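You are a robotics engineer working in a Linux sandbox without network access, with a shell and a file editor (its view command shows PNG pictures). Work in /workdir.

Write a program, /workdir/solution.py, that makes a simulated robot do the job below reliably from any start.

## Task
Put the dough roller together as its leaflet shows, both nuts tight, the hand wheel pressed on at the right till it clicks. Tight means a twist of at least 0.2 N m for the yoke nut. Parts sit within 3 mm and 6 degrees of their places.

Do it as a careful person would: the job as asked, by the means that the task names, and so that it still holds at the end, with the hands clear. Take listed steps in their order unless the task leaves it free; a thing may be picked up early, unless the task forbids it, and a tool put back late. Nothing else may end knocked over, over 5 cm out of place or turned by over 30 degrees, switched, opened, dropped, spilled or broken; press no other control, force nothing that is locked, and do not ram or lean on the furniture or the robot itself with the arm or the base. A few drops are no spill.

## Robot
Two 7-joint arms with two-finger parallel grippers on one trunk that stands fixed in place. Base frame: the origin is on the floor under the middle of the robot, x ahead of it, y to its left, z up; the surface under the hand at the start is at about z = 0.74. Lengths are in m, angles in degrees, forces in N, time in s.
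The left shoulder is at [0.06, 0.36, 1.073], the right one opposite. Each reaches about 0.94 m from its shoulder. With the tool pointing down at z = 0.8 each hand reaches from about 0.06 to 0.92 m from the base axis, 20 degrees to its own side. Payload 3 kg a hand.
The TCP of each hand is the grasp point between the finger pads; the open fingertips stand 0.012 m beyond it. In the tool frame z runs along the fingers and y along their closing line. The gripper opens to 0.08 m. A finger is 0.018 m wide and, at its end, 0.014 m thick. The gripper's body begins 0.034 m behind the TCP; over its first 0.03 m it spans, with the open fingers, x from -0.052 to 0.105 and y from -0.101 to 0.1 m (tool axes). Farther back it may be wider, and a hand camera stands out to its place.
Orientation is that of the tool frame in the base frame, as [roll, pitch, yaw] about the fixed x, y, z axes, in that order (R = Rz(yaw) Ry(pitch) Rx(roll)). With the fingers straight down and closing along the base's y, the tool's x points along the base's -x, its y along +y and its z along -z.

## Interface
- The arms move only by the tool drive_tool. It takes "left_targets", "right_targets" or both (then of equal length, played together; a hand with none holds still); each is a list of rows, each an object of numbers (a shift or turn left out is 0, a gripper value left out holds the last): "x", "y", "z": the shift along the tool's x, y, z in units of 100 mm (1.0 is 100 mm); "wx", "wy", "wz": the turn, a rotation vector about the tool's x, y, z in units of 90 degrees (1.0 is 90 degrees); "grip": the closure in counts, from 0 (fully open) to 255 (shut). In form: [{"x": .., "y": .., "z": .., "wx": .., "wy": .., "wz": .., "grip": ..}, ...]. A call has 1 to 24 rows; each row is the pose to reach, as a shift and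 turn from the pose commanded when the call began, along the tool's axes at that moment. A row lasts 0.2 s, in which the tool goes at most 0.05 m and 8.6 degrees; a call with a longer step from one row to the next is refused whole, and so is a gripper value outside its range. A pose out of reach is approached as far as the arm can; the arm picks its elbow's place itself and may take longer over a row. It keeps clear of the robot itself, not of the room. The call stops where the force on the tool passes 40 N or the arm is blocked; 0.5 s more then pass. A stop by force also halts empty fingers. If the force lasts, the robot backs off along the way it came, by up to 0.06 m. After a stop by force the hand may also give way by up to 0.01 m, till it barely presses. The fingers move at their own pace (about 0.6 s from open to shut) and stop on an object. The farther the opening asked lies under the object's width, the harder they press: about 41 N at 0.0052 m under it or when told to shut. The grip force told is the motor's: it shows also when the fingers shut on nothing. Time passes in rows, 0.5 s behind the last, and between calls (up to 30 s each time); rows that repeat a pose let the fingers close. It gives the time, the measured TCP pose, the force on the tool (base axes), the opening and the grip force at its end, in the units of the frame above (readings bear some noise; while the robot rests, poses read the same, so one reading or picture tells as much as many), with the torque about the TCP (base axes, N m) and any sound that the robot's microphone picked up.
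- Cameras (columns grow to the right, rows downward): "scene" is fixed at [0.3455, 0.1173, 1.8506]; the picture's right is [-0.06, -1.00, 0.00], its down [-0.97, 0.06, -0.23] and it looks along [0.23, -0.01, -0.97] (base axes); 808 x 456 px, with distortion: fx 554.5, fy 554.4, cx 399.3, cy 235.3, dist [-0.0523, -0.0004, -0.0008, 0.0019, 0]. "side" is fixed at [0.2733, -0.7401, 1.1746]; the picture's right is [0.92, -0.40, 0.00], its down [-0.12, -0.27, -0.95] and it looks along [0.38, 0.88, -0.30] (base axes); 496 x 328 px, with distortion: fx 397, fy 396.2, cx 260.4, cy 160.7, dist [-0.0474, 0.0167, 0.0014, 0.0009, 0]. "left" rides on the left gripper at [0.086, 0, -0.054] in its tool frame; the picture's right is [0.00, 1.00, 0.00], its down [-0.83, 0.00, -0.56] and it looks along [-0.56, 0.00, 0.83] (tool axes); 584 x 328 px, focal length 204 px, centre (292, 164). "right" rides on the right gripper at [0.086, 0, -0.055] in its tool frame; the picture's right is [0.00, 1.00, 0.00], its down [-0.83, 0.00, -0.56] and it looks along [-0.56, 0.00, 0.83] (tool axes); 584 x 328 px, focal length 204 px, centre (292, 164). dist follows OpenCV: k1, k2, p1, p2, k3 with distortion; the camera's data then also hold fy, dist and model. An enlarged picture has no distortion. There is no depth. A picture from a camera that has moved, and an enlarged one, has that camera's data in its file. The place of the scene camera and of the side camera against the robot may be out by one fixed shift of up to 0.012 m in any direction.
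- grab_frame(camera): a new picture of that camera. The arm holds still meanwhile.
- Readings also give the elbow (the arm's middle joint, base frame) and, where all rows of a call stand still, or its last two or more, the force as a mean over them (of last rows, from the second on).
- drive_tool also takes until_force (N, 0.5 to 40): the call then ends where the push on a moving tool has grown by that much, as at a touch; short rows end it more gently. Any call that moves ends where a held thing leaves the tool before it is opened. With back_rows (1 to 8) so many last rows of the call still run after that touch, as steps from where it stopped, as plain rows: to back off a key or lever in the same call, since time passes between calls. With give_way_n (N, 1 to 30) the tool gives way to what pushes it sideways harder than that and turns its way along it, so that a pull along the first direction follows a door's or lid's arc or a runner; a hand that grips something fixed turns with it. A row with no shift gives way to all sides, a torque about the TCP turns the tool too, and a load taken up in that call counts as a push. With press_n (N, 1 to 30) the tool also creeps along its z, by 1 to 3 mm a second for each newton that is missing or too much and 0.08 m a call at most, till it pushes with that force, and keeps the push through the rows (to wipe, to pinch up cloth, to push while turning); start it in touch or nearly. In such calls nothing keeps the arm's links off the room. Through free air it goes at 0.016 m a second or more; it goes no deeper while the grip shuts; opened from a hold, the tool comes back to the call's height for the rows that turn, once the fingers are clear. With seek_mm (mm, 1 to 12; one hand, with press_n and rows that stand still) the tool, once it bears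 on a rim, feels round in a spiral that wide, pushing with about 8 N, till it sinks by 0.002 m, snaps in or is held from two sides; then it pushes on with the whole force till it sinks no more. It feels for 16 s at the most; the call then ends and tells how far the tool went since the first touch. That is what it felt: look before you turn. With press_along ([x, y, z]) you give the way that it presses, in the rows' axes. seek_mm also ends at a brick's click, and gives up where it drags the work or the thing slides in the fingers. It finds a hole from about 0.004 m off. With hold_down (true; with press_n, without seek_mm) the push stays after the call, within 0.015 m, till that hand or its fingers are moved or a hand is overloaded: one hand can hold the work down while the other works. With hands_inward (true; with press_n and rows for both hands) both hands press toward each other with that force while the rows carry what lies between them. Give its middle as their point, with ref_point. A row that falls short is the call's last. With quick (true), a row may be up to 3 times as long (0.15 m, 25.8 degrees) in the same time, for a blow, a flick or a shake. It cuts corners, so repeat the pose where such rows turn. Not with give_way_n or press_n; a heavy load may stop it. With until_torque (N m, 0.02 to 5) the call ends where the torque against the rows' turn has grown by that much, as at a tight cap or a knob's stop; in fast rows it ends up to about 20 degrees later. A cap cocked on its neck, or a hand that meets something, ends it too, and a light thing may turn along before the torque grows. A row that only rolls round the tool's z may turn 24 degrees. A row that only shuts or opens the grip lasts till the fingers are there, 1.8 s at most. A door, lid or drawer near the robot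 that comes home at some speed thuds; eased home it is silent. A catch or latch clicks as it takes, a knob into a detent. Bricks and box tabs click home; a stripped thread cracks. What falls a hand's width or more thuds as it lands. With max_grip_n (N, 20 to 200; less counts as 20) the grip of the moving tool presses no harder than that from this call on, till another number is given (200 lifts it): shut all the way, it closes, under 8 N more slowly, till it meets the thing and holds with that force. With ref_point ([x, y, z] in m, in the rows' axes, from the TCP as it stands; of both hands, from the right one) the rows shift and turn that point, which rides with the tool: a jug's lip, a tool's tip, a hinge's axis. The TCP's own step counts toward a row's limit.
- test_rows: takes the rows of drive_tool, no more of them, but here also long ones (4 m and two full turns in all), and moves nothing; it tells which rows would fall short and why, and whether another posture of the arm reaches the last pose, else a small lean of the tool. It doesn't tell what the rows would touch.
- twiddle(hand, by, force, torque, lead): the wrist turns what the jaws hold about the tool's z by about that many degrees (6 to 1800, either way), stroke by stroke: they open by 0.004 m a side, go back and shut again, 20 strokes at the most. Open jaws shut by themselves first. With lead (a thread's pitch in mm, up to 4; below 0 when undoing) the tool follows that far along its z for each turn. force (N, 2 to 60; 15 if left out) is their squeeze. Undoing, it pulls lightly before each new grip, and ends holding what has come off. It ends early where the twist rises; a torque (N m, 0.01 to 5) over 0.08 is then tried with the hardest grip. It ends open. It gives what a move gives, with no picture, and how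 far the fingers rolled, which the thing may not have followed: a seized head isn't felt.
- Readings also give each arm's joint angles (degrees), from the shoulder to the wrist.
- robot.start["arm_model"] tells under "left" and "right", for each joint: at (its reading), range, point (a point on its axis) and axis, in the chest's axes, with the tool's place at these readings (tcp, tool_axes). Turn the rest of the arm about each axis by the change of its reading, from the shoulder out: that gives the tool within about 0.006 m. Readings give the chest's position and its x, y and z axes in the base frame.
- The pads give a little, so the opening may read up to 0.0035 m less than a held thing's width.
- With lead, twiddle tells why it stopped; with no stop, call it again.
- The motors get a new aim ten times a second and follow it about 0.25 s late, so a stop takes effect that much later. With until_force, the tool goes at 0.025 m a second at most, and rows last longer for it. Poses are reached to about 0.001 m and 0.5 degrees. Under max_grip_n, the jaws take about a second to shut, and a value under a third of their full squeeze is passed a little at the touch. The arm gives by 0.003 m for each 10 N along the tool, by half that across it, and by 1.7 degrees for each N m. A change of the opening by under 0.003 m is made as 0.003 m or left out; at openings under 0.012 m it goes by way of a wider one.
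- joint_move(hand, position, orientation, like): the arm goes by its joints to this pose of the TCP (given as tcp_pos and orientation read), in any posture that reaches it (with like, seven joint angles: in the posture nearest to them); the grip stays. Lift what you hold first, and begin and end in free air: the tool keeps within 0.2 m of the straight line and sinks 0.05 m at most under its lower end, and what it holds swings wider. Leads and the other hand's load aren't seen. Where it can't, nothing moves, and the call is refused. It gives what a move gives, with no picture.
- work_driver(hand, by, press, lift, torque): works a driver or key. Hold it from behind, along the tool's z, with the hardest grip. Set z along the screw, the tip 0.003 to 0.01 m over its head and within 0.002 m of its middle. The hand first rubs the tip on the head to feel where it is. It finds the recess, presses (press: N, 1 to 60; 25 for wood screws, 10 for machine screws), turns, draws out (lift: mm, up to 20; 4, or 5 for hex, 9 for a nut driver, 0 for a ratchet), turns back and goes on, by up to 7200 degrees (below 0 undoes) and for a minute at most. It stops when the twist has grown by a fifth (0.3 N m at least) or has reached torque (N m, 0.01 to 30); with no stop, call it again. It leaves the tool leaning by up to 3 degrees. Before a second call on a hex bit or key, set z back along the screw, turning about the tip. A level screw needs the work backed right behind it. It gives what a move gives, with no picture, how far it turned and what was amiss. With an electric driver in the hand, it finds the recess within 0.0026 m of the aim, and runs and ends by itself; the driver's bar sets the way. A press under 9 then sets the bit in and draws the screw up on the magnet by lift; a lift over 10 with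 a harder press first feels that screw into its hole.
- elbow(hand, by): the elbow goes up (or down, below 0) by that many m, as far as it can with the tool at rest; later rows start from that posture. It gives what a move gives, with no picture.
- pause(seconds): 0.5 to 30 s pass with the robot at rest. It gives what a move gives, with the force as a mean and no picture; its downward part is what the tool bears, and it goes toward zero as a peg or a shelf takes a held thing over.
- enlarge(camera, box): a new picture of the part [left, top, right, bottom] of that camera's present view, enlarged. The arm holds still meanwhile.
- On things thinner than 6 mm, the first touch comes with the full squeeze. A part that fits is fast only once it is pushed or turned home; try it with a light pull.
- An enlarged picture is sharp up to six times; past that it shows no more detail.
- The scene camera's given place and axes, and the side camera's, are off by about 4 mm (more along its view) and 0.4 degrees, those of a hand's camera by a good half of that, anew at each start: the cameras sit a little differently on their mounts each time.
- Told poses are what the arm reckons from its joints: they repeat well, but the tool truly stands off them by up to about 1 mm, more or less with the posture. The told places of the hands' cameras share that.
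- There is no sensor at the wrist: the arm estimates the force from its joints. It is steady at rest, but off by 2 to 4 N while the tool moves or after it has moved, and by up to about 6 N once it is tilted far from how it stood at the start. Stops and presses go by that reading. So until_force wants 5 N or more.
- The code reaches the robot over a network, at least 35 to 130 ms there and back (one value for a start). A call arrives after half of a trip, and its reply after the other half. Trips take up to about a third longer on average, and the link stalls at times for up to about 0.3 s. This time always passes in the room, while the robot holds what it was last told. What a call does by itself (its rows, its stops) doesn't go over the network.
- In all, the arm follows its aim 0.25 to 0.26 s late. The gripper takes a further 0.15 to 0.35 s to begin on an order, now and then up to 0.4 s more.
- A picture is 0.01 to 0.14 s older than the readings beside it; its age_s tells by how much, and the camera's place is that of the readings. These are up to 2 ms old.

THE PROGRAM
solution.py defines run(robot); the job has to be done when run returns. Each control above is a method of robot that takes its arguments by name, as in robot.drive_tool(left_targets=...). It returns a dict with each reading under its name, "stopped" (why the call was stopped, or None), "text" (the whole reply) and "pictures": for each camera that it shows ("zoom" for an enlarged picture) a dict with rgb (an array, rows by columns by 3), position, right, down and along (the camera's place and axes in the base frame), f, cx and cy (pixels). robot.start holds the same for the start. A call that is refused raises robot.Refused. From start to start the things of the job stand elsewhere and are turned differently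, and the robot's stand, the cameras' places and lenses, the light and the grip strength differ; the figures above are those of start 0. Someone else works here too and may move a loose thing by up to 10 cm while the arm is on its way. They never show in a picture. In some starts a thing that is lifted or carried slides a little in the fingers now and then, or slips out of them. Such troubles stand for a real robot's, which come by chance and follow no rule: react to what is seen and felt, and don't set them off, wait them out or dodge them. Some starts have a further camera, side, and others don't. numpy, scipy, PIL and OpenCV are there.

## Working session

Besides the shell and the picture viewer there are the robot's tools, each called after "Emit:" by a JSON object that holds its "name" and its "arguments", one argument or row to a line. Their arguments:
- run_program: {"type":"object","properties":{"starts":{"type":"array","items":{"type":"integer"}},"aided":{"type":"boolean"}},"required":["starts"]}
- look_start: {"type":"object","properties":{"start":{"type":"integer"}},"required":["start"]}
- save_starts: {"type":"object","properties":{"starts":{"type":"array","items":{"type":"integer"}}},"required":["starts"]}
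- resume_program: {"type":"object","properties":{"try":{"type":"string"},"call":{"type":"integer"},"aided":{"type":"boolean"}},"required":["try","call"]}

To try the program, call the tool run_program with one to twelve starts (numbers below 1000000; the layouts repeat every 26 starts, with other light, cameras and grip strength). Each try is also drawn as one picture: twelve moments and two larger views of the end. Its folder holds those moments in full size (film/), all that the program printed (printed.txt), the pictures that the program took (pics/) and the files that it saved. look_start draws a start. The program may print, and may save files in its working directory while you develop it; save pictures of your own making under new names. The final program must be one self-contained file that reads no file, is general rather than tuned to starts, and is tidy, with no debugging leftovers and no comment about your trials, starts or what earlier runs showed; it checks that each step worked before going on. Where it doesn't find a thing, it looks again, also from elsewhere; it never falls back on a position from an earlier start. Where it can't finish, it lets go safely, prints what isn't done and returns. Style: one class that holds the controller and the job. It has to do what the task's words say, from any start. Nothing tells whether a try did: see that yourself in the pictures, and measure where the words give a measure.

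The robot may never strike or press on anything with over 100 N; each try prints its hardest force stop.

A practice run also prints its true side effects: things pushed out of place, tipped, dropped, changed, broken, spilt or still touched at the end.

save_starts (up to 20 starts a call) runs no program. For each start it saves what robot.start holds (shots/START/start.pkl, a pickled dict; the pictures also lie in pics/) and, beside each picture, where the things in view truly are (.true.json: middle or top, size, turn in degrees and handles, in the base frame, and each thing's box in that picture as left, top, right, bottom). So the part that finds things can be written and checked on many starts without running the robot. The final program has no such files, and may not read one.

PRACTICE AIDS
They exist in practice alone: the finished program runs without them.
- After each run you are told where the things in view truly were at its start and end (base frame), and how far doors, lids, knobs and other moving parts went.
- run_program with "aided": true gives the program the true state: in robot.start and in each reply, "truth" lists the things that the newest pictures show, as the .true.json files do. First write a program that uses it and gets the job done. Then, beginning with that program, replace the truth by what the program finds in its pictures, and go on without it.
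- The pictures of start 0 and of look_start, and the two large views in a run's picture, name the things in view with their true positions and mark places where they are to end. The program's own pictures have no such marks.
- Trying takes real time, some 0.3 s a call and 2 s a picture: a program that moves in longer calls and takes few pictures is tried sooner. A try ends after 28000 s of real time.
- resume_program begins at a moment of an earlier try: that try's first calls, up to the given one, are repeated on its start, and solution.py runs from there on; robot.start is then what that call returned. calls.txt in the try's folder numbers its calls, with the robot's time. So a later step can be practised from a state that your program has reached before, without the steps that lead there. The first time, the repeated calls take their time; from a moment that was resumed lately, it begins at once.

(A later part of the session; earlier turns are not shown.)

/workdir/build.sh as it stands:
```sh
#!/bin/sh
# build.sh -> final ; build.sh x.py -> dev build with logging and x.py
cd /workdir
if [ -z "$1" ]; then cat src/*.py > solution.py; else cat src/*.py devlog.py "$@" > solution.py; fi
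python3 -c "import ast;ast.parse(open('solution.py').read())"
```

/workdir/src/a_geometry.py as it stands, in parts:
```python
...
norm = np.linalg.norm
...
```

Emit:
{"name": "run_program", "arguments": {
  "starts": [13,14,15,16,17,18,19,20,21,22,23,24]
}}

```text
start 13: the program ran to its end; ended at 932 s after 575 calls; force stops 0; side effects: none; picture: runs/042_start13/film.png
truly, at the start (base frame, m): roller frame middle [0.463, 0.396, 0.818], turned -60.0 degrees; drive roller middle [0.565, 0.636, 0.772], turned 0.0 degrees; pressure roller middle [0.495, 0.645, 0.772], turned 0.0 degrees; bronze bearing middle [0.371, 0.707, 0.763], turned 95.0 degrees; blue spacer middle [0.312, 0.359, 0.77], turned -49.0 degrees; roller yoke middle [0.59, 0.173, 0.758], turned 7.0 degrees; dough chute middle [0.3, 0.609, 0.759], turned 59.0 degrees; bronze bearing middle [0.287, 0.435, 0.763], turned 65.0 degrees; blue spacer middle [0.434, 0.738, 0.77], turned -133.0 degrees; roller yoke middle [0.376, 0.021, 0.758], turned -121.0 degrees; dough chute middle [0.332, 0.2, 0.759], turned -142.0 degrees; yoke nut middle [0.449, 0.155, 0.759], turned 176.0 degrees; yoke nut middle [0.392, 0.091, 0.759], turned 61.0 degrees; hand wheel middle [0.546, 0.024, 0.792], turned 180.0 degrees; dough roller board middle [0.445, 0.37, 0.755], turned -90.0 degrees; dough roller leaflet middle [0.733, 0.457, 0.873], turned -91.0 degrees
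truly, at the end (base frame, m): roller frame middle [0.458, 0.398, 0.818], turned -57.0 degrees; drive roller middle [0.462, 0.392, 0.818], turned 33.0 degrees; pressure roller middle [0.458, 0.399, 0.855], turned 33.0 degrees; bronze bearing middle [0.417, 0.462, 0.808], turned 123.0 degrees; blue spacer middle [0.417, 0.462, 0.837], turned -57.0 degrees; roller yoke middle [0.418, 0.461, 0.869], turned -57.0 degrees; dough chute middle [0.418, 0.372, 0.837], turned -58.0 degrees; bronze bearing middle [0.499, 0.335, 0.808], turned 123.0 degrees; blue spacer middle [0.499, 0.335, 0.837], turned 123.0 degrees; roller yoke middle [0.499, 0.336, 0.869], turned -57.0 degrees; dough chute middle [0.498, 0.424, 0.837], turned -57.0 degrees; yoke nut middle [0.515, 0.345, 0.882], turned 46.0 degrees; yoke nut middle [0.434, 0.471, 0.882], turned 176.0 degrees; hand wheel middle [0.518, 0.306, 0.818], turned 33.0 degrees; dough roller board middle [0.445, 0.37, 0.755], turned -90.0 degrees
The dough roller is put together.

start 14: the program ran to its end; ended at 1056 s after 640 calls; force stops 0; side effects: none; picture: runs/042_start14/film.png
truly, at the start (base frame, m): roller frame middle [0.389, 0.381, 0.818], turned 154.0 degrees; drive roller middle [0.565, 0.636, 0.772], turned 0.0 degrees; pressure roller middle [0.495, 0.645, 0.772], turned 0.0 degrees; bronze bearing middle [0.37, 0.734, 0.763], turned -67.0 degrees; blue spacer middle [0.442, 0.796, 0.752], turned -13.0 degrees; roller yoke middle [0.427, 0.048, 0.758], turned -104.0 degrees; dough chute middle [0.307, 0.603, 0.759], turned -104.0 degrees; bronze bearing middle [0.572, 0.487, 0.763], turned -41.0 degrees; blue spacer middle [0.55, 0.304, 0.77], turned 136.0 degrees; roller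 yoke middle [0.508, 0.112, 0.758], turned 148.0 degrees; dough chute middle [0.502, 0.205, 0.759], turned 162.0 degrees; yoke nut middle [0.4, 0.225, 0.759], turned -69.0 degrees; yoke nut middle [0.407, 0.141, 0.759], turned 113.0 degrees; hand wheel middle [0.546, 0.024, 0.792], turned 180.0 degrees; dough roller board middle [0.445, 0.37, 0.755], turned -90.0 degrees
truly, at the end (base frame, m): roller frame middle [0.389, 0.381, 0.818], turned 154.0 degrees; drive roller middle [0.382, 0.384, 0.818], turned -115.0 degrees; pressure roller middle [0.389, 0.381, 0.855], turned -116.0 degrees; bronze bearing middle [0.321, 0.413, 0.808], turned -25.0 degrees; blue spacer middle [0.321, 0.413, 0.837], turned -25.0 degrees; roller yoke middle [0.321, 0.413, 0.869], turned -26.0 degrees; dough chute middle [0.368, 0.338, 0.837], turned 154.0 degrees; bronze bearing middle [0.457, 0.348, 0.808], turned -26.0 degrees; blue spacer middle [0.457, 0.348, 0.837], turned 154.0 degrees; roller yoke middle [0.457, 0.348, 0.869], turned 154.0 degrees; dough chute middle [0.41, 0.424, 0.837], turned 154.0 degrees; yoke nut middle [0.313, 0.396, 0.882], turned -9.0 degrees; yoke nut middle [0.448, 0.331, 0.882], turned -123.0 degrees; hand wheel middle [0.29, 0.428, 0.818], turned -115.0 degrees; dough roller board middle [0.445, 0.37, 0.755], turned -90.0 degrees
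The dough roller is put together.

start 15: the program ran to its end; ended at 1051 s after 706 calls; force stops 0; side effects: none; picture: runs/042_start15/film.png
truly, at the start (base frame, m): roller frame middle [0.6, -0.004, 0.818], turned -38.0 degrees; drive roller middle [0.885, 0.085, 0.772], turned -45.0 degrees; pressure roller middle [0.842, 0.141, 0.772], turned -45.0 degrees; bronze bearing middle [0.749, 0.119, 0.763], turned -139.0 degrees; blue spacer middle [0.594, 0.191, 0.77], turned -163.0 degrees; roller yoke middle [0.431, -0.014, 0.758], turned -117.0 degrees; dough chute middle [0.745, 0.262, 0.759], turned 28.0 degrees; bronze bearing middle [0.658, 0.119, 0.763], turned -163.0 degrees; blue spacer middle [0.525, 0.122, 0.77], turned 140.0 degrees; roller yoke middle [0.387, -0.086, 0.758], turned -103.0 degrees; dough chute middle [0.327, -0.13, 0.759], turned 138.0 degrees; yoke nut middle [0.523, -0.11, 0.759], turned 66.0 degrees; yoke nut middle [0.428, -0.187, 0.759], turned -135.0 degrees; hand wheel middle [0.438, -0.334, 0.792], turned 135.0 degrees; green pea dish middle [0.635, -0.428, 1.389], turned -135.0 degrees; dough roller leaflet middle [0.844, -0.206, 0.873], turned -131.0 degrees
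truly, at the end (base frame, m): roller frame middle [0.595, 0.007, 0.818], turned -37.0 degrees; drive roller middle [0.601, 0.002, 0.819], turned 54.0 degrees; pressure roller middle [0.594, 0.007, 0.855], turned 53.0 degrees; bronze bearing middle [0.534, 0.051, 0.808], turned 143.0 degrees; blue spacer middle [0.534, 0.051, 0.837], turned 143.0 degrees; roller yoke middle [0.535, 0.051, 0.869], turned -37.0 degrees; dough chute middle [0.566, -0.032, 0.837], turned -37.0 degrees; bronze bearing middle [0.655, -0.038, 0.808], turned -36.0 degrees; blue spacer middle [0.655, -0.038, 0.837], turned 144.0 degrees; roller yoke middle [0.655, -0.038, 0.869], turned -37.0 degrees; dough chute middle [0.623, 0.045, 0.837], turned 143.0 degrees; yoke nut middle [0.547, 0.067, 0.882], turned 16.0 degrees; yoke nut middle [0.667, -0.023, 0.882], turned 167.0 degrees; hand wheel middle [0.684, -0.058, 0.819], turned 54.0 degrees; peanut roll dish middle [0.569, -0.495, 1.389], turned -135.0 degrees; green pea dish middle [0.635, -0.428, 1.389], turned -135.0 degrees
The dough roller is put together.

start 16: the program ran to its end; ended at 1056 s after 666 calls; force stops 0; side effects: none; picture: runs/042_start16/film.png
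truly, at the start (base frame, m): roller frame middle [0.575, 0.07, 0.818], turned -90.0 degrees; drive roller middle [0.665, 0.336, 0.772], turned 0.0 degrees; pressure roller middle [0.595, 0.345, 0.772], turned 0.0 degrees; bronze bearing middle [0.582, 0.209, 0.763], turned 145.0 degrees; blue spacer middle [0.405, 0.047, 0.77], turned -59.0 degrees; roller yoke middle [0.443, -0.011, 0.758], turned 72.0 degrees; dough chute middle [0.401, 0.238, 0.759], turned -79.0 degrees; bronze bearing middle [0.379, 0.403, 0.763], turned -6.0 degrees; blue spacer middle [0.478, 0.373, 0.77], turned -113.0 degrees; roller yoke middle [0.725, -0.213, 0.755], turned 49.0 degrees; dough chute middle [0.408, -0.234, 0.759], turned -83.0 degrees; yoke nut middle [0.542, -0.08, 0.759], turned -9.0 degrees; yoke nut middle [0.532, -0.151, 0.759], turned -6.0 degrees; hand wheel middle [0.646, -0.276, 0.792], turned 180.0 degrees; dough roller board middle [0.545, 0.07, 0.755], turned -90.0 degrees; dough roller leaflet middle [0.846, 0.166, 0.873], turned -86.0 degrees
truly, at the end (base frame, m): roller frame middle [0.575, 0.07, 0.818], turned -90.0 degrees; drive roller middle [0.575, 0.063, 0.819], turned 0.0 degrees; pressure roller middle [0.575, 0.07, 0.855], turned 0.0 degrees; bronze bearing middle [0.575, -0.005, 0.808], turned -90.0 degrees; blue spacer middle [0.575, 0.146, 0.837], turned 90.0 degrees; roller yoke middle [0.575, 0.145, 0.869], turned 90.0 degrees; dough chute middle [0.623, 0.07, 0.837], turned -90.0 degrees; bronze bearing middle [0.575, 0.146, 0.808], turned -90.0 degrees; blue spacer middle [0.575, -0.005, 0.837], turned -90.0 degrees; roller yoke middle [0.575, -0.005, 0.869], turned 90.0 degrees; dough chute middle [0.527, 0.07, 0.837], turned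 90.0 degrees; yoke nut middle [0.594, 0.145, 0.882], turned -150.0 degrees; yoke nut middle [0.594, -0.005, 0.882], turned -47.0 degrees; hand wheel middle [0.576, -0.04, 0.819], turned 0.0 degrees
The dough roller is put together.

start 17: the program ran to its end; ended at 1207 s after 782 calls; force stops 0; side effects: none; picture: runs/042_start17/film.png
truly, at the start (base frame, m): roller frame middle [0.475, 0.37, 0.818], turned -90.0 degrees; drive roller middle [0.565, 0.636, 0.772], turned 0.0 degrees; pressure roller middle [0.495, 0.645, 0.772], turned 0.0 degrees; bronze bearing middle [0.646, 0.713, 0.752], turned -179.0 degrees; blue spacer middle [0.345, 0.299, 0.77], turned 87.0 degrees; roller yoke middle [0.454, 0.232, 0.758], turned 33.0 degrees; dough chute middle [0.328, 0.741, 0.759], turned -33.0 degrees; bronze bearing middle [0.623, 0.632, 0.76], turned 129.0 degrees; blue spacer middle [0.364, 0.233, 0.77], turned -6.0 degrees; roller yoke middle [0.529, 0.19, 0.758], turned -79.0 degrees; dough chute middle [0.352, 0.43, 0.759], turned -84.0 degrees; yoke nut middle [0.474, 0.135, 0.759], turned -106.0 degrees; yoke nut middle [0.371, 0.094, 0.759], turned -80.0 degrees; hand wheel middle [0.546, 0.024, 0.792], turned 180.0 degrees; roast peanut dish middle [0.752, 0.191, 1.389], turned -90.0 degrees; lid finial middle [0.74, 0.517, 1.386], turned -90.0 degrees
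truly, at the end (base frame, m): roller frame middle [0.473, 0.373, 0.818], turned -88.0 degrees; drive roller middle [0.474, 0.365, 0.818], turned -178.0 degrees; pressure roller middle [0.473, 0.373, 0.855], turned -178.0 degrees; bronze bearing middle [0.475, 0.298, 0.808], turned -88.0 degrees; blue spacer middle [0.47, 0.448, 0.837], turned 92.0 degrees; roller yoke middle [0.475, 0.298, 0.869], turned -88.0 degrees; dough chute middle [0.425, 0.371, 0.837], turned -89.0 degrees; bronze bearing middle [0.47, 0.448, 0.808], turned 92.0 degrees; blue spacer middle [0.475, 0.297, 0.837], turned -88.0 degrees; roller yoke middle [0.471, 0.447, 0.869], turned 91.0 degrees; dough chute middle [0.521, 0.374, 0.837], turned 92.0 degrees; yoke nut middle [0.489, 0.448, 0.882], turned 153.0 degrees; yoke nut middle [0.494, 0.298, 0.882], turned -102.0 degrees; hand wheel middle [0.477, 0.263, 0.818], turned 2.0 degrees; dough roller board middle [0.445, 0.37, 0.755], turned -90.0 degrees
The dough roller is put together.

start 18: the program ran to its end; ended at 1313 s after 880 calls; force stops 0; side effects: none; picture: runs/042_start18/film.png
truly, at the start (base frame, m): roller frame middle [0.363, 0.311, 0.818], turned 103.0 degrees; drive roller middle [0.564, 0.62, 0.772], turned 0.0 degrees; pressure roller middle [0.494, 0.629, 0.772], turned 1.0 degrees; bronze bearing middle [0.532, 0.437, 0.763], turned 120.0 degrees; blue spacer middle [0.591, 0.472, 0.77], turned -3.0 degrees; roller yoke middle [0.575, 0.369, 0.758], turned 154.0 degrees; dough chute middle [0.307, 0.61, 0.759], turned 43.0 degrees; bronze bearing middle [0.377, 0.71, 0.763], turned 51.0 degrees; blue spacer middle [0.525, 0.295, 0.77], turned -178.0 degrees; roller yoke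 middle [0.578, 0.066, 0.758], turned -68.0 degrees; dough chute middle [0.337, 0.083, 0.759], turned 97.0 degrees; yoke nut middle [0.429, 0.144, 0.759], turned -52.0 degrees; yoke nut middle [0.42, 0.087, 0.759], turned 112.0 degrees; hand wheel middle [0.546, 0.007, 0.792], turned 180.0 degrees; dough roller board middle [0.445, 0.354, 0.755], turned -90.0 degrees
truly, at the end (base frame, m): roller frame middle [0.361, 0.314, 0.818], turned 105.0 degrees; drive roller middle [0.359, 0.322, 0.819], turned -165.0 degrees; pressure roller middle [0.361, 0.314, 0.855], turned -166.0 degrees; bronze bearing middle [0.38, 0.241, 0.808], turned 105.0 degrees; blue spacer middle [0.341, 0.387, 0.837], turned 104.0 degrees; roller yoke middle [0.38, 0.241, 0.869], turned 105.0 degrees; dough chute middle [0.314, 0.303, 0.837], turned 104.0 degrees; bronze bearing middle [0.342, 0.387, 0.808], turned 105.0 degrees; blue spacer middle [0.379, 0.241, 0.837], turned 105.0 degrees; roller yoke middle [0.341, 0.387, 0.869], turned 104.0 degrees; dough chute middle [0.407, 0.326, 0.837], turned 104.0 degrees; yoke nut middle [0.323, 0.382, 0.882], turned -41.0 degrees; yoke nut middle [0.361, 0.237, 0.882], turned 82.0 degrees; hand wheel middle [0.334, 0.421, 0.819], turned -165.0 degrees; dough roller board middle [0.445, 0.354, 0.755], turned -90.0 degrees
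The dough roller is put together.

start 19: the program ran to its end; ended at 1789 s after 1362 calls; force stops 0; side effects: none; picture: runs/042_start19/film.png
truly, at the start (base frame, m): roller frame middle [0.474, 0.375, 0.818], turned 159.0 degrees; drive roller middle [0.564, 0.593, 0.772], turned 0.0 degrees; pressure roller middle [0.494, 0.602, 0.772], turned 0.0 degrees; bronze bearing middle [0.379, 0.662, 0.763], turned 147.0 degrees; blue spacer middle [0.287, 0.363, 0.77], turned 80.0 degrees; roller yoke middle [0.327, 0.207, 0.758], turned 15.0 degrees; dough chute middle [0.303, 0.653, 0.759], turned -93.0 degrees; bronze bearing middle [0.294, 0.417, 0.763], turned 33.0 degrees; blue spacer middle [0.304, 0.304, 0.77], turned 134.0 degrees; roller yoke middle [0.564, 0.053, 0.758], turned -66.0 degrees; dough chute middle [0.378, -0.014, 0.759], turned 173.0 degrees; yoke nut middle [0.313, 0.124, 0.759], turned 131.0 degrees; yoke nut middle [0.409, 0.089, 0.759], turned 177.0 degrees; hand wheel middle [0.542, -0.02, 0.792], turned 180.0 degrees; dough roller leaflet middle [0.738, 0.208, 0.873], turned -86.0 degrees; dough roller board middle [0.443, 0.327, 0.755], turned -90.0 degrees
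truly, at the end (base frame, m): roller frame middle [0.473, 0.376, 0.818], turned 159.0 degrees; drive roller middle [0.466, 0.378, 0.819], turned -111.0 degrees; pressure roller middle [0.473, 0.375, 0.855], turned 69.0 degrees; bronze bearing middle [0.544, 0.348, 0.808], turned 159.0 degrees; blue spacer middle [0.403, 0.402, 0.837], turned 159.0 degrees; roller yoke middle [0.403, 0.402, 0.869], turned -20.0 degrees; dough chute middle [0.457, 0.331, 0.837], turned 159.0 degrees; bronze bearing middle [0.403, 0.402, 0.808], turned -21.0 degrees; blue spacer middle [0.544, 0.349, 0.837], turned 159.0 degrees; roller yoke middle [0.542, 0.349, 0.869], turned 159.0 degrees; dough chute middle [0.49, 0.42, 0.837], turned -21.0 degrees; yoke nut middle [0.396, 0.384, 0.882], turned 120.0 degrees; yoke nut middle [0.536, 0.331, 0.882], turned -115.0 degrees; hand wheel middle [0.371, 0.415, 0.819], turned -111.0 degrees
The dough roller is put together.

start 20: the program ran to its end; ended at 1028 s after 684 calls; force stops 1, the hardest at 40 N; side effects: none; picture: runs/042_start20/film.png
truly, at the start (base frame, m): roller frame middle [0.475, 0.37, 0.818], turned -90.0 degrees; drive roller middle [0.565, 0.636, 0.772], turned 0.0 degrees; pressure roller middle [0.495, 0.645, 0.772], turned 0.0 degrees; bronze bearing middle [0.584, 0.502, 0.763], turned 157.0 degrees; blue spacer middle [0.322, 0.587, 0.77], turned -73.0 degrees; roller yoke middle [0.469, 0.075, 0.758], turned 105.0 degrees; dough chute middle [0.322, 0.741, 0.759], turned -38.0 degrees; bronze bearing middle [0.305, 0.497, 0.763], turned 4.0 degrees; blue spacer middle [0.319, 0.418, 0.77], turned -116.0 degrees; roller yoke middle [0.574, 0.17, 0.758], turned 64.0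 degrees; dough chute middle [0.328, 0.096, 0.759], turned 111.0 degrees; yoke nut middle [0.354, 0.268, 0.759], turned -39.0 degrees; yoke nut middle [0.445, 0.146, 0.759], turned 4.0 degrees; hand wheel middle [0.546, 0.024, 0.792], turned 180.0 degrees; dough roller board middle [0.445, 0.37, 0.755], turned -90.0 degrees
truly, at the end (base frame, m): roller frame middle [0.471, 0.373, 0.818], turned -88.0 degrees; drive roller middle [0.471, 0.365, 0.819], turned -177.0 degrees; pressure roller middle [0.471, 0.373, 0.855], turned 3.0 degrees; bronze bearing middle [0.475, 0.298, 0.808], turned 93.0 degrees; blue spacer middle [0.468, 0.448, 0.837], turned -88.0 degrees; roller yoke middle [0.468, 0.448, 0.869], turned 92.0 degrees; dough chute middle [0.423, 0.371, 0.837], turned -88.0 degrees; bronze bearing middle [0.468, 0.448, 0.808], turned 93.0 degrees; blue spacer middle [0.475, 0.298, 0.837], turned -87.0 degrees; roller yoke middle [0.474, 0.298, 0.869], turned 92.0 degrees; dough chute middle [0.519, 0.375, 0.837], turned 93.0 degrees; yoke nut middle [0.487, 0.449, 0.882], turned 37.0 degrees; yoke nut middle [0.493, 0.299, 0.882], turned -65.0 degrees; hand wheel middle [0.477, 0.263, 0.819], turned 3.0 degrees; dough roller board middle [0.445, 0.37, 0.755], turned -90.0 degrees
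The dough roller is put together.

start 21: the program ran to its end; ended at 944 s after 597 calls; force stops 0; side effects: none; picture: runs/042_start21/film.png
truly, at the start (base frame, m): roller frame middle [0.507, 0.386, 0.818], turned 93.0 degrees; drive roller middle [0.615, 0.686, 0.772], turned 0.0 degrees; pressure roller middle [0.545, 0.695, 0.772], turned 1.0 degrees; bronze bearing middle [0.431, 0.58, 0.763], turned 15.0 degrees; blue spacer middle [0.332, 0.529, 0.77], turned 127.0 degrees; roller yoke middle [0.637, 0.494, 0.758], turned 178.0 degrees; dough chute middle [0.429, 0.657, 0.759], turned -169.0 degrees; bronze bearing middle [0.558, 0.568, 0.763], turned 104.0 degrees; blue spacer middle [0.394, 0.764, 0.77], turned -118.0 degrees; roller yoke middle [0.484, 0.044, 0.758], turned -78.0 degrees; dough chute middle [0.404, 0.185, 0.759], turned -96.0 degrees; yoke nut middle [0.494, 0.251, 0.759], turned -106.0 degrees; yoke nut middle [0.528, 0.206, 0.759], turned 175.0 degrees; hand wheel middle [0.596, 0.074, 0.792], turned 180.0 degrees; dough roller board middle [0.495, 0.42, 0.755], turned -90.0 degrees
truly, at the end (base frame, m): roller frame middle [0.499, 0.387, 0.818], turned 91.0 degrees; drive roller middle [0.498, 0.395, 0.818], turned 1.0 degrees; pressure roller middle [0.498, 0.387, 0.855], turned 1.0 degrees; bronze bearing middle [0.499, 0.312, 0.808], turned -89.0 degrees; blue spacer middle [0.497, 0.463, 0.837], turned 91.0 degrees; roller yoke middle [0.5, 0.313, 0.869], turned 91.0 degrees; dough chute middle [0.547, 0.387, 0.837], turned 90.0 degrees; bronze bearing middle [0.497, 0.462, 0.808], turned 91.0 degrees; blue spacer middle [0.499, 0.312, 0.837], turned -89.0 degrees; roller yoke middle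 [0.498, 0.462, 0.869], turned 91.0 degrees; dough chute middle [0.451, 0.386, 0.837], turned 91.0 degrees; yoke nut middle [0.478, 0.462, 0.882], turned 66.0 degrees; yoke nut middle [0.48, 0.312, 0.882], turned -106.0 degrees; hand wheel middle [0.496, 0.497, 0.818], turned -179.0 degrees
The dough roller is put together.

start 22: the program ran to its end; ended at 1026 s after 622 calls; force stops 0; side effects: none; picture: runs/042_start22/film.png
truly, at the start (base frame, m): roller frame middle [0.625, 0.12, 0.818], turned -90.0 degrees; drive roller middle [0.715, 0.386, 0.772], turned 0.0 degrees; pressure roller middle [0.645, 0.395, 0.772], turned 0.0 degrees; bronze bearing middle [0.62, 0.255, 0.763], turned 104.0 degrees; blue spacer middle [0.443, 0.242, 0.77], turned -99.0 degrees; roller yoke middle [0.658, -0.032, 0.758], turned -107.0 degrees; dough chute middle [0.511, 0.493, 0.759], turned 155.0 degrees; bronze bearing middle [0.543, 0.322, 0.763], turned -93.0 degrees; blue spacer middle [0.737, 0.036, 0.77], turned -121.0 degrees; roller yoke middle [0.496, -0.229, 0.758], turned -85.0 degrees; dough chute middle [0.455, 0.118, 0.759], turned -66.0 degrees; yoke nut middle [0.547, -0.042, 0.759], turned 9.0 degrees; yoke nut middle [0.619, -0.151, 0.759], turned 174.0 degrees; hand wheel middle [0.696, -0.226, 0.792], turned 180.0 degrees; dough roller board middle [0.595, 0.12, 0.755], turned -90.0 degrees
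truly, at the end (base frame, m): roller frame middle [0.625, 0.12, 0.818], turned -90.0 degrees; drive roller middle [0.625, 0.113, 0.819], turned 0.0 degrees; pressure roller middle [0.625, 0.12, 0.855], turned 0.0 degrees; bronze bearing middle [0.625, 0.196, 0.808], turned 90.0 degrees; blue spacer middle [0.625, 0.196, 0.837], turned -90.0 degrees; roller yoke middle [0.625, 0.045, 0.869], turned -89.0 degrees; dough chute middle [0.673, 0.12, 0.837], turned 90.0 degrees; bronze bearing middle [0.625, 0.045, 0.808], turned 90.0 degrees; blue spacer middle [0.625, 0.045, 0.837], turned 90.0 degrees; roller yoke middle [0.625, 0.195, 0.869], turned -90.0 degrees; dough chute middle [0.577, 0.121, 0.837], turned 90.0 degrees; yoke nut middle [0.644, 0.195, 0.882], turned -94.0 degrees; yoke nut middle [0.644, 0.045, 0.882], turned -127.0 degrees; hand wheel middle [0.626, 0.01, 0.819], turned 0.0 degrees
The dough roller is put together.

start 23: the program ran to its end; ended at 1061 s after 656 calls; force stops 0; side effects: none; picture: runs/042_start23/film.png
truly, at the start (base frame, m): roller frame middle [0.668, -0.004, 0.818], turned -135.0 degrees; drive roller middle [0.92, 0.121, 0.772], turned -45.0 degrees; pressure roller middle [0.877, 0.177, 0.772], turned -45.0 degrees; bronze bearing middle [0.86, 0.249, 0.763], turned -17.0 degrees; blue spacer middle [0.529, 0.127, 0.77], turned -104.0 degrees; roller yoke middle [0.585, 0.071, 0.758], turned 112.0 degrees; dough chute middle [0.702, 0.224, 0.759], turned -75.0 degrees; bronze bearing middle [0.816, 0.321, 0.763], turned 105.0 degrees; blue spacer middle [0.641, 0.165, 0.77], turned -126.0 degrees; roller yoke middle [0.353, -0.161, 0.758], turned -155.0 degrees; dough chute middle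 [0.54, -0.215, 0.759], turned -77.0 degrees; yoke nut middle [0.512, 0.008, 0.759], turned 10.0 degrees; yoke nut middle [0.438, -0.155, 0.759], turned 128.0 degrees; hand wheel middle [0.473, -0.299, 0.792], turned 135.0 degrees; green pea dish middle [0.671, -0.393, 1.389], turned -135.0 degrees; roast peanut dish middle [0.737, -0.326, 1.389], turned -135.0 degrees
truly, at the end (base frame, m): roller frame middle [0.658, 0.008, 0.818], turned -135.0 degrees; drive roller middle [0.653, 0.002, 0.818], turned 136.0 degrees; pressure roller middle [0.658, 0.008, 0.855], turned 135.0 degrees; bronze bearing middle [0.605, -0.046, 0.808], turned -134.0 degrees; blue spacer middle [0.605, -0.045, 0.837], turned 46.0 degrees; roller yoke middle [0.711, 0.061, 0.869], turned 45.0 degrees; dough chute middle [0.692, -0.026, 0.837], turned 45.0 degrees; bronze bearing middle [0.711, 0.061, 0.808], turned 45.0 degrees; blue spacer middle [0.712, 0.061, 0.837], turned -135.0 degrees; roller yoke middle [0.605, -0.045, 0.869], turned -135.0 degrees; dough chute middle [0.625, 0.042, 0.837], turned 45.0 degrees; yoke nut middle [0.725, 0.047, 0.882], turned -129.0 degrees; yoke nut middle [0.619, -0.059, 0.882], turned 123.0 degrees; hand wheel middle [0.581, -0.071, 0.818], turned 136.0 degrees; green pea dish middle [0.671, -0.393, 1.389], turned -135.0 degrees
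The dough roller is put together.

start 24: the program ran to its end; ended at 1267 s after 786 calls; force stops 0; side effects: none; picture: runs/042_start24/film.png
truly, at the start (base frame, m): roller frame middle [0.633, -0.084, 0.818], turned 42.0 degrees; drive roller middle [0.875, 0.08, 0.772], turned -45.0 degrees; pressure roller middle [0.832, 0.136, 0.772], turned -45.0 degrees; bronze bearing middle [0.844, 0.293, 0.758], turned 129.0 degrees; blue spacer middle [0.779, 0.28, 0.77], turned -136.0 degrees; roller yoke middle [0.296, -0.177, 0.758], turned 120.0 degrees; dough chute middle [0.706, 0.115, 0.759], turned -146.0 degrees; bronze bearing middle [0.595, 0.115, 0.763], turned 47.0 degrees; blue spacer middle [0.555, -0.004, 0.77], turned -76.0 degrees; roller yoke middle [0.323, -0.241, 0.758], turned -179.0 degrees; dough chute middle [0.455, 0.018, 0.759], turned -124.0 degrees; yoke nut middle [0.427, -0.12, 0.759], turned -164.0 degrees; yoke nut middle [0.408, -0.215, 0.759], turned -78.0 degrees; hand wheel middle [0.425, -0.337, 0.792], turned 134.0 degrees; dough roller board middle [0.601, -0.022, 0.755], turned -135.0 degrees; dough roller leaflet middle [0.846, -0.231, 0.873], turned -122.0 degrees
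truly, at the end (base frame, m): roller frame middle [0.629, -0.082, 0.818], turned 40.0 degrees; drive roller middle [0.635, -0.077, 0.818], turned -49.0 degrees; pressure roller middle [0.63, -0.082, 0.855], turned -50.0 degrees; bronze bearing middle [0.572, -0.131, 0.808], turned 40.0 degrees; blue spacer middle [0.571, -0.13, 0.837], turned -140.0 degrees; roller yoke middle [0.572, -0.13, 0.869], turned 40.0 degrees; dough chute middle [0.598, -0.045, 0.837], turned -140.0 degrees; bronze bearing middle [0.686, -0.033, 0.808], turned 41.0 degrees; blue spacer middle [0.686, -0.034, 0.837], turned -139.0 degrees; roller yoke middle [0.686, -0.034, 0.869], turned -140.0 degrees; dough chute middle [0.661, -0.119, 0.837], turned -140.0 degrees; yoke nut middle [0.559, -0.115, 0.882], turned -76.0 degrees; yoke nut middle [0.674, -0.019, 0.882], turned -150.0 degrees; hand wheel middle [0.713, -0.01, 0.818], turned -49.0 degrees
The dough roller is put together.
```

```bash
cd /workdir; cp solution.py tmp/solution_042.py; ls runs/042_start20 | head -20; ls runs/042_start20/pics | wc -l; head -c 1500 runs/042_start20/calls.txt; echo; grep -n -i "stop\|heard" runs/042_start20/calls.txt | cut -c1-200 | head -30; df -h /workdir | tail -1
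```

```text
calls.txt
film
film.png
pics
printed.txt
solution.py
330
1 0.1 s enlarge
2 0.7 s enlarge
3 3.3 s drive_tool
4 5.5 s drive_tool
5 6.8 s joint_move
6 7.6 s drive_tool
7 9.7 s drive_tool
8 9.7 s enlarge
9 11.9 s drive_tool
10 13.3 s joint_move
11 13.4 s enlarge
12 13.9 s test_rows
13 16.0 s drive_tool
14 17.4 s drive_tool
15 18.7 s joint_move
16 18.8 s enlarge
17 19.1 s test_rows
18 21.3 s drive_tool
19 23.5 s drive_tool
20 25.3 s drive_tool
21 25.3 s enlarge
22 25.7 s test_rows
23 27.9 s drive_tool
24 29.2 s drive_tool
25 30.4 s joint_move
26 30.5 s enlarge
27 33.2 s drive_tool
28 35.3 s drive_tool
29 37.0 s joint_move
30 37.1 s enlarge
31 37.6 s enlarge
32 37.8 s enlarge
33 38.3 s test_rows
34 40.4 s drive_tool
35 41.6 s drive_tool
36 42.8 s joint_move
37 42.9 s enlarge
38 45.4 s drive_tool
39 46.6 s drive_tool
40 46.6 s enlarge
41 47.1 s enlarge
42 47.4 s enlarge
43 47.5 s enlarge
44 47.6 s enlarge
45 47.7 s enlarge
46 47.8 s enlarge
47 47.9 s enlarge
48 48.0 s enlarge
49 48.1 s enlarge
50 48.2 s enlarge
51 48.6 s enlarge
52 49.6 s enlarge
53 50.0 s enlarge
54 50.3 s enlarge
55 58.1 s enlarge
56 58.4 s enlarge
57 59.8 s enlarge
58 62.0 s enlarge
59 64.2 s enlarge
60 66.4 s enlarge
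61 68.4 s enlarge
62 70.4 s enlarge
63 72.5 s enlarge
64 74.6 s enlarge
65 76.8 s enlarge
66 79.2 s enlarge
67 79.7 s enlarge
68 80.1 s enlarge
69 81.5 s enlarge
70 82.9 s enlarge
71 83.6 s enlarge
72 84.0 s enlarge
73 84.4 s enlarge
74 84.8 s enlarge
75 85.3 s enlarge
76 85.7 s enlarge
77 86.2 s enlarge
78 86.6 s enlarge
79 87.0 s enlarge
80 87.3 s enlar
/dev/vda        252G  6.5G   75G   8% /
```

```bash
cd /workdir; cat > chk.py <<'EOF'
import numpy as np
# frame x y yaw ; then (kind x y z yaw) at the end, copied from the run's report (mm)
D={
13:"458 398 -57|D 462 392 818 33|P 458 399 855 33|B 417 462 808 123|S 417 462 837 -57|Y 418 461 869 -57|C 418 372 837 -58|B 499 335 808 123|S 499 335 837 123|Y 499 336 869 -57|C 498 424 837 -57|N 515 345 882 0|N 434 471 882 0|W 518 306 818 33",
14:"389 381 154|D 382 384 818 -115|P 389 381 855 -116|B 321 413 808 -25|S 321 413 837 -25|Y 321 413 869 -26|C 368 338 837 154|B 457 348 808 -26|S 457 348 837 154|Y 457 348 869 154|C 410 424 837 154|N 313 396 882 0|N 448 331 882 0|W 290 428 818 -115",
15:"595 7 -37|D 601 2 819 54|P 594 7 855 53|B 534 51 808 143|S 534 51 837 143|Y 535 51 869 -37|C 566 -32 837 -37|B 655 -38 808 -36|S 655 -38 837 144|Y 655 -38 869 -37|C 623 45 837 143|N 547 67 882 0|N 667 -23 882 0|W 684 -58 819 54",
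16:"575 70 -90|D 575 63 819 0|P 575 70 855 0|B 575 -5 808 -90|S 575 146 837 90|Y 575 145 869 90|C 623 70 837 -90|B 575 146 808 -90|S 575 -5 837 -90|Y 575 -5 869 90|C 527 70 837 90|N 594 145 882 0|N 594 -5 882 0|W 576 -40 819 0",
17:"473 373 -88|D 474 365 818 -178|P 473 373 855 -178|B 475 298 808 -88|S 470 448 837 92|Y 475 298 869 -88|C 425 371 837 -89|B 470 448 808 92|S 475 297 837 -88|Y 471 447 869 91|C 521 374 837 92|N 489 448 882 0|N 494 298 882 0|W 477 263 818 2",
18:"361 314 105|D 359 322 819 -165|P 361 314 855 -166|B 380 241 808 105|S 341 387 837 104|Y 380 241 869 105|C 314 303 837 104|B 342 387 808 105|S 379 241 837 105|Y 341 387 869 104|C 407 326 837 104|N 323 382 882 0|N 361 237 882 0|W 334 421 819 -165",
19:"473 376 159|D 466 378 819 -111|P 473 375 855 69|B 544 348 808 159|S 403 402 837 159|Y 403 402 869 -20|C 457 331 837 159|B 403 402 808 -21|S 544 349 837 159|Y 542 349 869 159|C 490 420 837 -21|N 396 384 882 0|N 536 331 882 0|W 371 415 819 -111",
20:"471 373 -88|D 471 365 819 -177|P 471 373 855 3|B 475 298 808 93|S 468 448 837 -88|Y 468 448 869 92|C 423 371 837 -88|B 468 448 808 93|S 475 298 837 -87|Y 474 298 869 92|C 519 375 837 93|N 487 449 882 0|N 493 299 882 0|W 477 263 819 3",
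21:"499 387 91|D 498 395 818 1|P 498 387 855 1|B 499 312 808 -89|S 497 463 837 91|Y 500 313 869 91|C 547 387 837 90|B 497 462 808 91|S 499 312 837 -89|Y 498 462 869 91|C 451 386 837 91|N 478 462 882 0|N 480 312 882 0|W 496 497 818 -179",
22:"625 120 -90|D 625 113 819 0|P 625 120 855 0|B 625 196 808 90|S 625 196 837 -90|Y 625 45 869 -89|C 673 120 837 90|B 625 45 808 90|S 625 45 837 90|Y 625 195 869 -90|C 577 121 837 90|N 644 195 882 0|N 644 45 882 0|W 626 10 819 0",
23:"658 8 -135|D 653 2 818 136|P 658 8 855 135|B 605 -46 808 -134|S 605 -45 837 46|Y 711 61 869 45|C 692 -26 837 45|B 711 61 808 45|S 712 61 837 -135|Y 605 -45 869 -135|C 625 42 837 45|N 725 47 882 0|N 619 -59 882 0|W 581 -71 818 136",
24:"629 -82 40|D 635 -77 818 -49|P 630 -82 855 -50|B 572 -131 808 40|S 571 -130 837 -140|Y 572 -130 869 40|C 598 -45 837 -140|B 686 -33 808 41|S 686 -34 837 -139|Y 686 -34 869 -140|C 661 -119 837 -140|N 559 -115 882 0|N 674 -19 882 0|W 713 -10 818 -49"}
S={'D':[(9,0,818.7)],'P':[(0,0,855.3)],'B':[(75,0,807.7),(-75,0,807.7)],'S':[(75,0,837),(-75,0,837)],'Y':[(75,0,868.6),(-75,0,868.6)],'C':[(0,48,836.7),(0,-48,836.7)],'N':[(75,19.2,881.6),(-75,19.2,881.6)],'W':[(111.4,0,818.7)]}
def check(s,t):
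    f,*ps=t.split('|'); fx,fy,fa=map(float,f.split()); a=np.radians(fa); R=np.array([[np.cos(a),np.sin(a)],[-np.sin(a),np.cos(a)]]); w={}; ang=0
    for p in ps:
        k,*v=p.split(); x,y,z,t=map(float,v); q=np.r_[R@(x-fx,y-fy),z]; w[k]=max(w.get(k,0),min(np.linalg.norm(q-c) for c in S[k]))
        if k!='N': ang=max(ang,abs((t-fa+45)%90-45))
    print(s,len(ps),' '.join('%s%.1f'%kv for kv in w.items()),'worst %.1f mm %.0f deg'%(max(w.values()),ang))
if __name__=='__main__':
    for s,t in D.items(): check(s,t)
EOF
python3 chk.py
```

```text
13 13 D1.9 P1.0 B1.1 S1.1 Y1.0 C0.4 N0.9 W1.7 worst 1.9 mm 1 deg
14 13 D1.6 P0.3 B1.1 S1.1 Y1.1 C0.3 N0.8 W2.3 worst 2.3 mm 1 deg
15 13 D1.3 P1.0 B1.6 S1.6 Y1.2 C1.0 N0.7 W2.1 worst 2.1 mm 1 deg
16 13 D2.0 P0.3 B1.0 S1.0 Y0.4 C0.3 N0.4 W1.7 worst 2.0 mm 0 deg
17 13 D1.4 P0.3 B0.7 S1.2 Y1.2 C0.7 N1.1 W1.5 worst 1.5 mm 1 deg
18 13 D0.8 P0.3 B0.8 S1.5 Y0.9 C1.6 N1.0 W2.0 worst 2.0 mm 1 deg
19 13 D1.9 P1.0 B1.5 S1.0 Y1.1 C1.3 N1.0 W2.2 worst 2.2 mm 1 deg
20 13 D1.1 P0.3 B1.4 S1.4 Y0.6 C0.4 N0.8 W2.5 worst 2.5 mm 1 deg
21 13 D1.5 P1.0 B1.3 S1.3 Y1.1 C0.9 N1.2 W1.9 worst 1.9 mm 1 deg
22 13 D2.0 P0.3 B1.0 S1.0 Y0.4 C1.0 N0.4 W1.7 worst 2.0 mm 1 deg
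23 13 D1.6 P0.3 B1.0 S1.0 Y0.4 C1.0 N0.7 W1.9 worst 1.9 mm 1 deg
24 13 D1.4 P1.0 B1.0 S0.6 Y0.6 C1.2 N0.7 W1.6 worst 1.6 mm 1 deg
```

View /workdir/runs/042_start19/film.png

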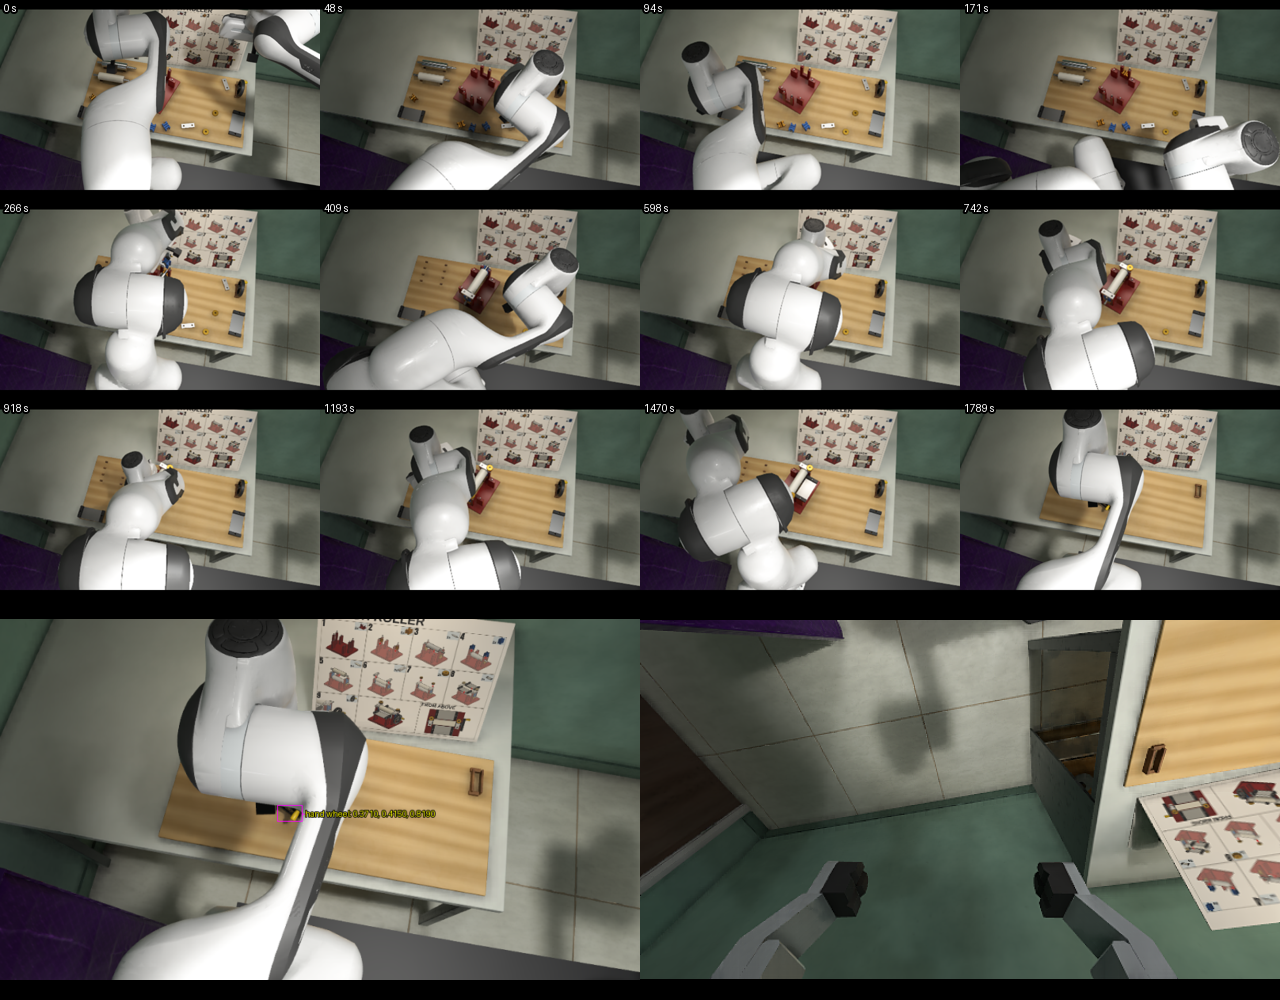

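View /workdir/runs/042_start20/film.png

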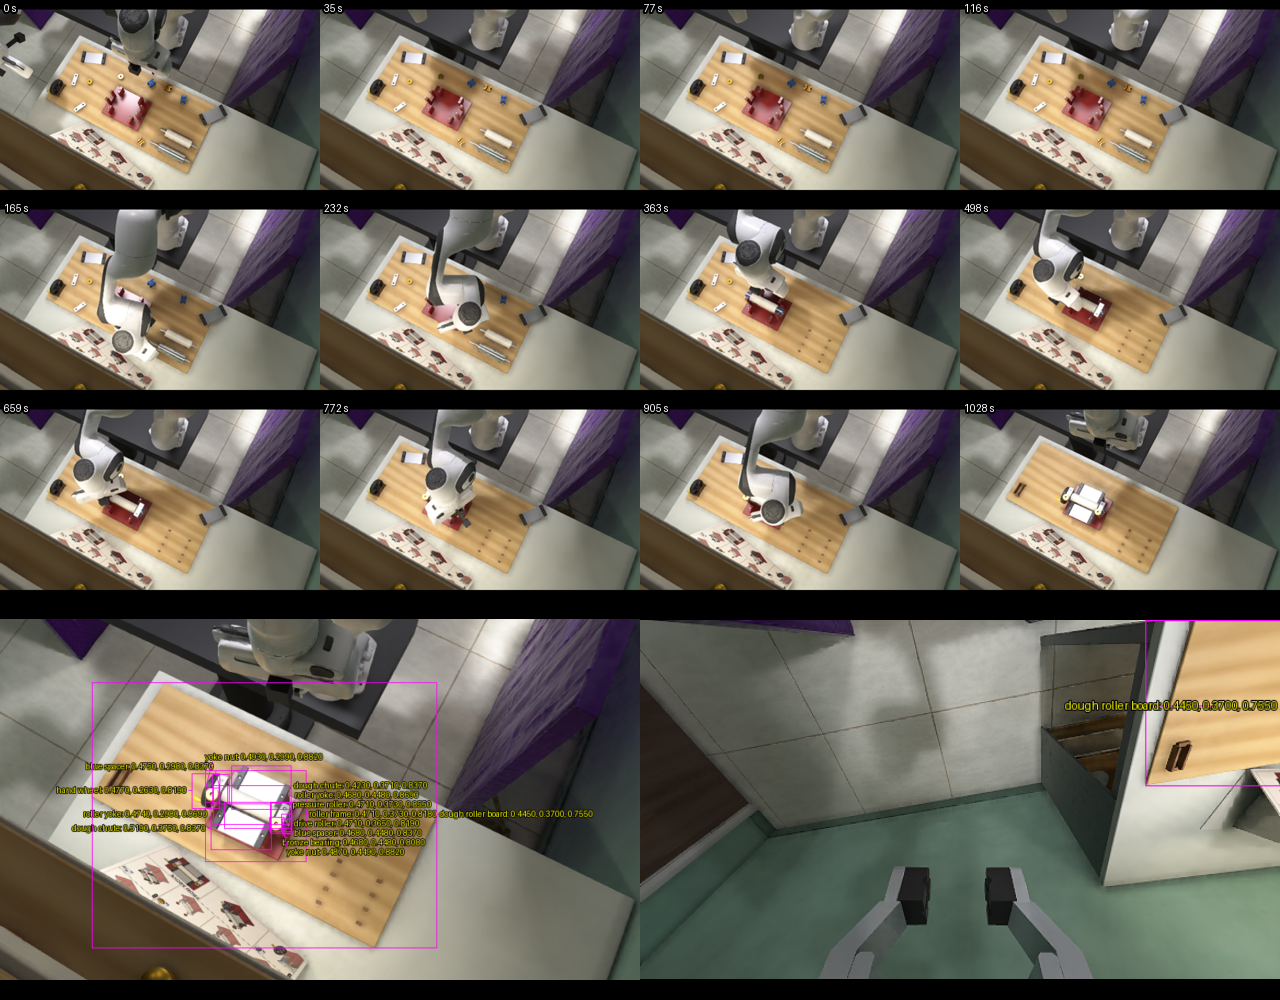

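```bash
cd /workdir; ./build.sh empty.py
```

```text
(no output)
```

Emit:
{"name": "run_program", "arguments": {
  "starts": [19,20]
}}

```text
start 19: the program ran to its end; ended at 2767 s after 2159 calls; force stops 0; side effects: none; picture: runs/043_start19/film.png
truly, at the start (base frame, m): roller frame middle [0.474, 0.375, 0.818], turned 159.0 degrees; drive roller middle [0.564, 0.593, 0.772], turned 0.0 degrees; pressure roller middle [0.494, 0.602, 0.772], turned 0.0 degrees; bronze bearing middle [0.379, 0.662, 0.763], turned 147.0 degrees; blue spacer middle [0.287, 0.363, 0.77], turned 80.0 degrees; roller yoke middle [0.327, 0.207, 0.758], turned 15.0 degrees; dough chute middle [0.303, 0.653, 0.759], turned -93.0 degrees; bronze bearing middle [0.294, 0.417, 0.763], turned 33.0 degrees; blue spacer middle [0.304, 0.304, 0.77], turned 134.0 degrees; roller yoke middle [0.564, 0.053, 0.758], turned -66.0 degrees; dough chute middle [0.378, -0.014, 0.759], turned 173.0 degrees; yoke nut middle [0.313, 0.124, 0.759], turned 131.0 degrees; yoke nut middle [0.409, 0.089, 0.759], turned 177.0 degrees; hand wheel middle [0.542, -0.02, 0.792], turned 180.0 degrees; dough roller leaflet middle [0.738, 0.208, 0.873], turned -86.0 degrees; dough roller board middle [0.443, 0.327, 0.755], turned -90.0 degrees
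truly, at the end (base frame, m): roller frame middle [0.474, 0.375, 0.818], turned 159.0 degrees; drive roller middle [0.467, 0.378, 0.819], turned 69.0 degrees; pressure roller middle [0.474, 0.376, 0.855], turned -111.0 degrees; bronze bearing middle [0.404, 0.403, 0.808], turned 159.0 degrees; blue spacer middle [0.404, 0.403, 0.837], turned 159.0 degrees; roller yoke middle [0.404, 0.402, 0.869], turned 159.0 degrees; dough chute middle [0.49, 0.421, 0.837], turned -21.0 degrees; bronze bearing middle [0.544, 0.348, 0.808], turned -21.0 degrees; blue spacer middle [0.544, 0.348, 0.837], turned 159.0 degrees; roller yoke middle [0.543, 0.348, 0.869], turned -21.0 degrees; dough chute middle [0.457, 0.331, 0.837], turned 159.0 degrees; yoke nut middle [0.397, 0.385, 0.882], turned -97.0 degrees; yoke nut middle [0.537, 0.33, 0.882], turned -98.0 degrees; hand wheel middle [0.371, 0.415, 0.819], turned -111.0 degrees; dough roller board middle [0.443, 0.327, 0.755], turned -90.0 degrees
The dough roller is put together.
calls 2159 sim 2767 real 3729 cpu 636 travel#134 insert#134 review#162 travel#320 insert#320 review#349 locate#575 review#672 locate#837 set_down#837 locate#845 review#884 locate#906 set_down#906 locate#915 review#945 locate#967 set_down#967 locate#976 review#1006 locate#1028 set_down#1028 locate#1037 review#1067 locate#1089

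start 20: the program ran to its end; ended at 1045 s after 684 calls; force stops 0; side effects: none; picture: runs/043_start20/film.png
truly, at the start (base frame, m): roller frame middle [0.475, 0.37, 0.818], turned -90.0 degrees; drive roller middle [0.565, 0.636, 0.772], turned 0.0 degrees; pressure roller middle [0.495, 0.645, 0.772], turned 0.0 degrees; bronze bearing middle [0.584, 0.502, 0.763], turned 157.0 degrees; blue spacer middle [0.322, 0.587, 0.77], turned -73.0 degrees; roller yoke middle [0.469, 0.075, 0.758], turned 105.0 degrees; dough chute middle [0.322, 0.741, 0.759], turned -38.0 degrees; bronze bearing middle [0.305, 0.497, 0.763], turned 4.0 degrees; blue spacer middle [0.319, 0.418, 0.77], turned -116.0 degrees; roller yoke middle [0.574, 0.17, 0.758], turned 64.0 degrees; dough chute middle [0.328, 0.096, 0.759], turned 111.0 degrees; yoke nut middle [0.354, 0.268, 0.759], turned -39.0 degrees; yoke nut middle [0.445, 0.146, 0.759], turned 4.0 degrees; hand wheel middle [0.546, 0.024, 0.792], turned 180.0 degrees; dough roller board middle [0.445, 0.37, 0.755], turned -90.0 degrees
truly, at the end (base frame, m): roller frame middle [0.473, 0.37, 0.818], turned -92.0 degrees; drive roller middle [0.473, 0.362, 0.819], turned 179.0 degrees; pressure roller middle [0.473, 0.37, 0.855], turned -2.0 degrees; bronze bearing middle [0.471, 0.295, 0.808], turned -91.0 degrees; blue spacer middle [0.471, 0.295, 0.837], turned -91.0 degrees; roller yoke middle [0.476, 0.444, 0.869], turned 88.0 degrees; dough chute middle [0.426, 0.371, 0.837], turned -92.0 degrees; bronze bearing middle [0.476, 0.445, 0.808], turned -92.0 degrees; blue spacer middle [0.476, 0.445, 0.837], turned -92.0 degrees; roller yoke middle [0.471, 0.295, 0.869], turned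 87.0 degrees; dough chute middle [0.522, 0.368, 0.837], turned 88.0 degrees; yoke nut middle [0.49, 0.294, 0.882], turned 15.0 degrees; yoke nut middle [0.495, 0.444, 0.882], turned -99.0 degrees; hand wheel middle [0.471, 0.26, 0.819], turned 179.0 degrees; dough roller board middle [0.445, 0.37, 0.755], turned -90.0 degrees
The dough roller is put together.
calls 684 sim 1045 real 1690 cpu 129 press#657
```

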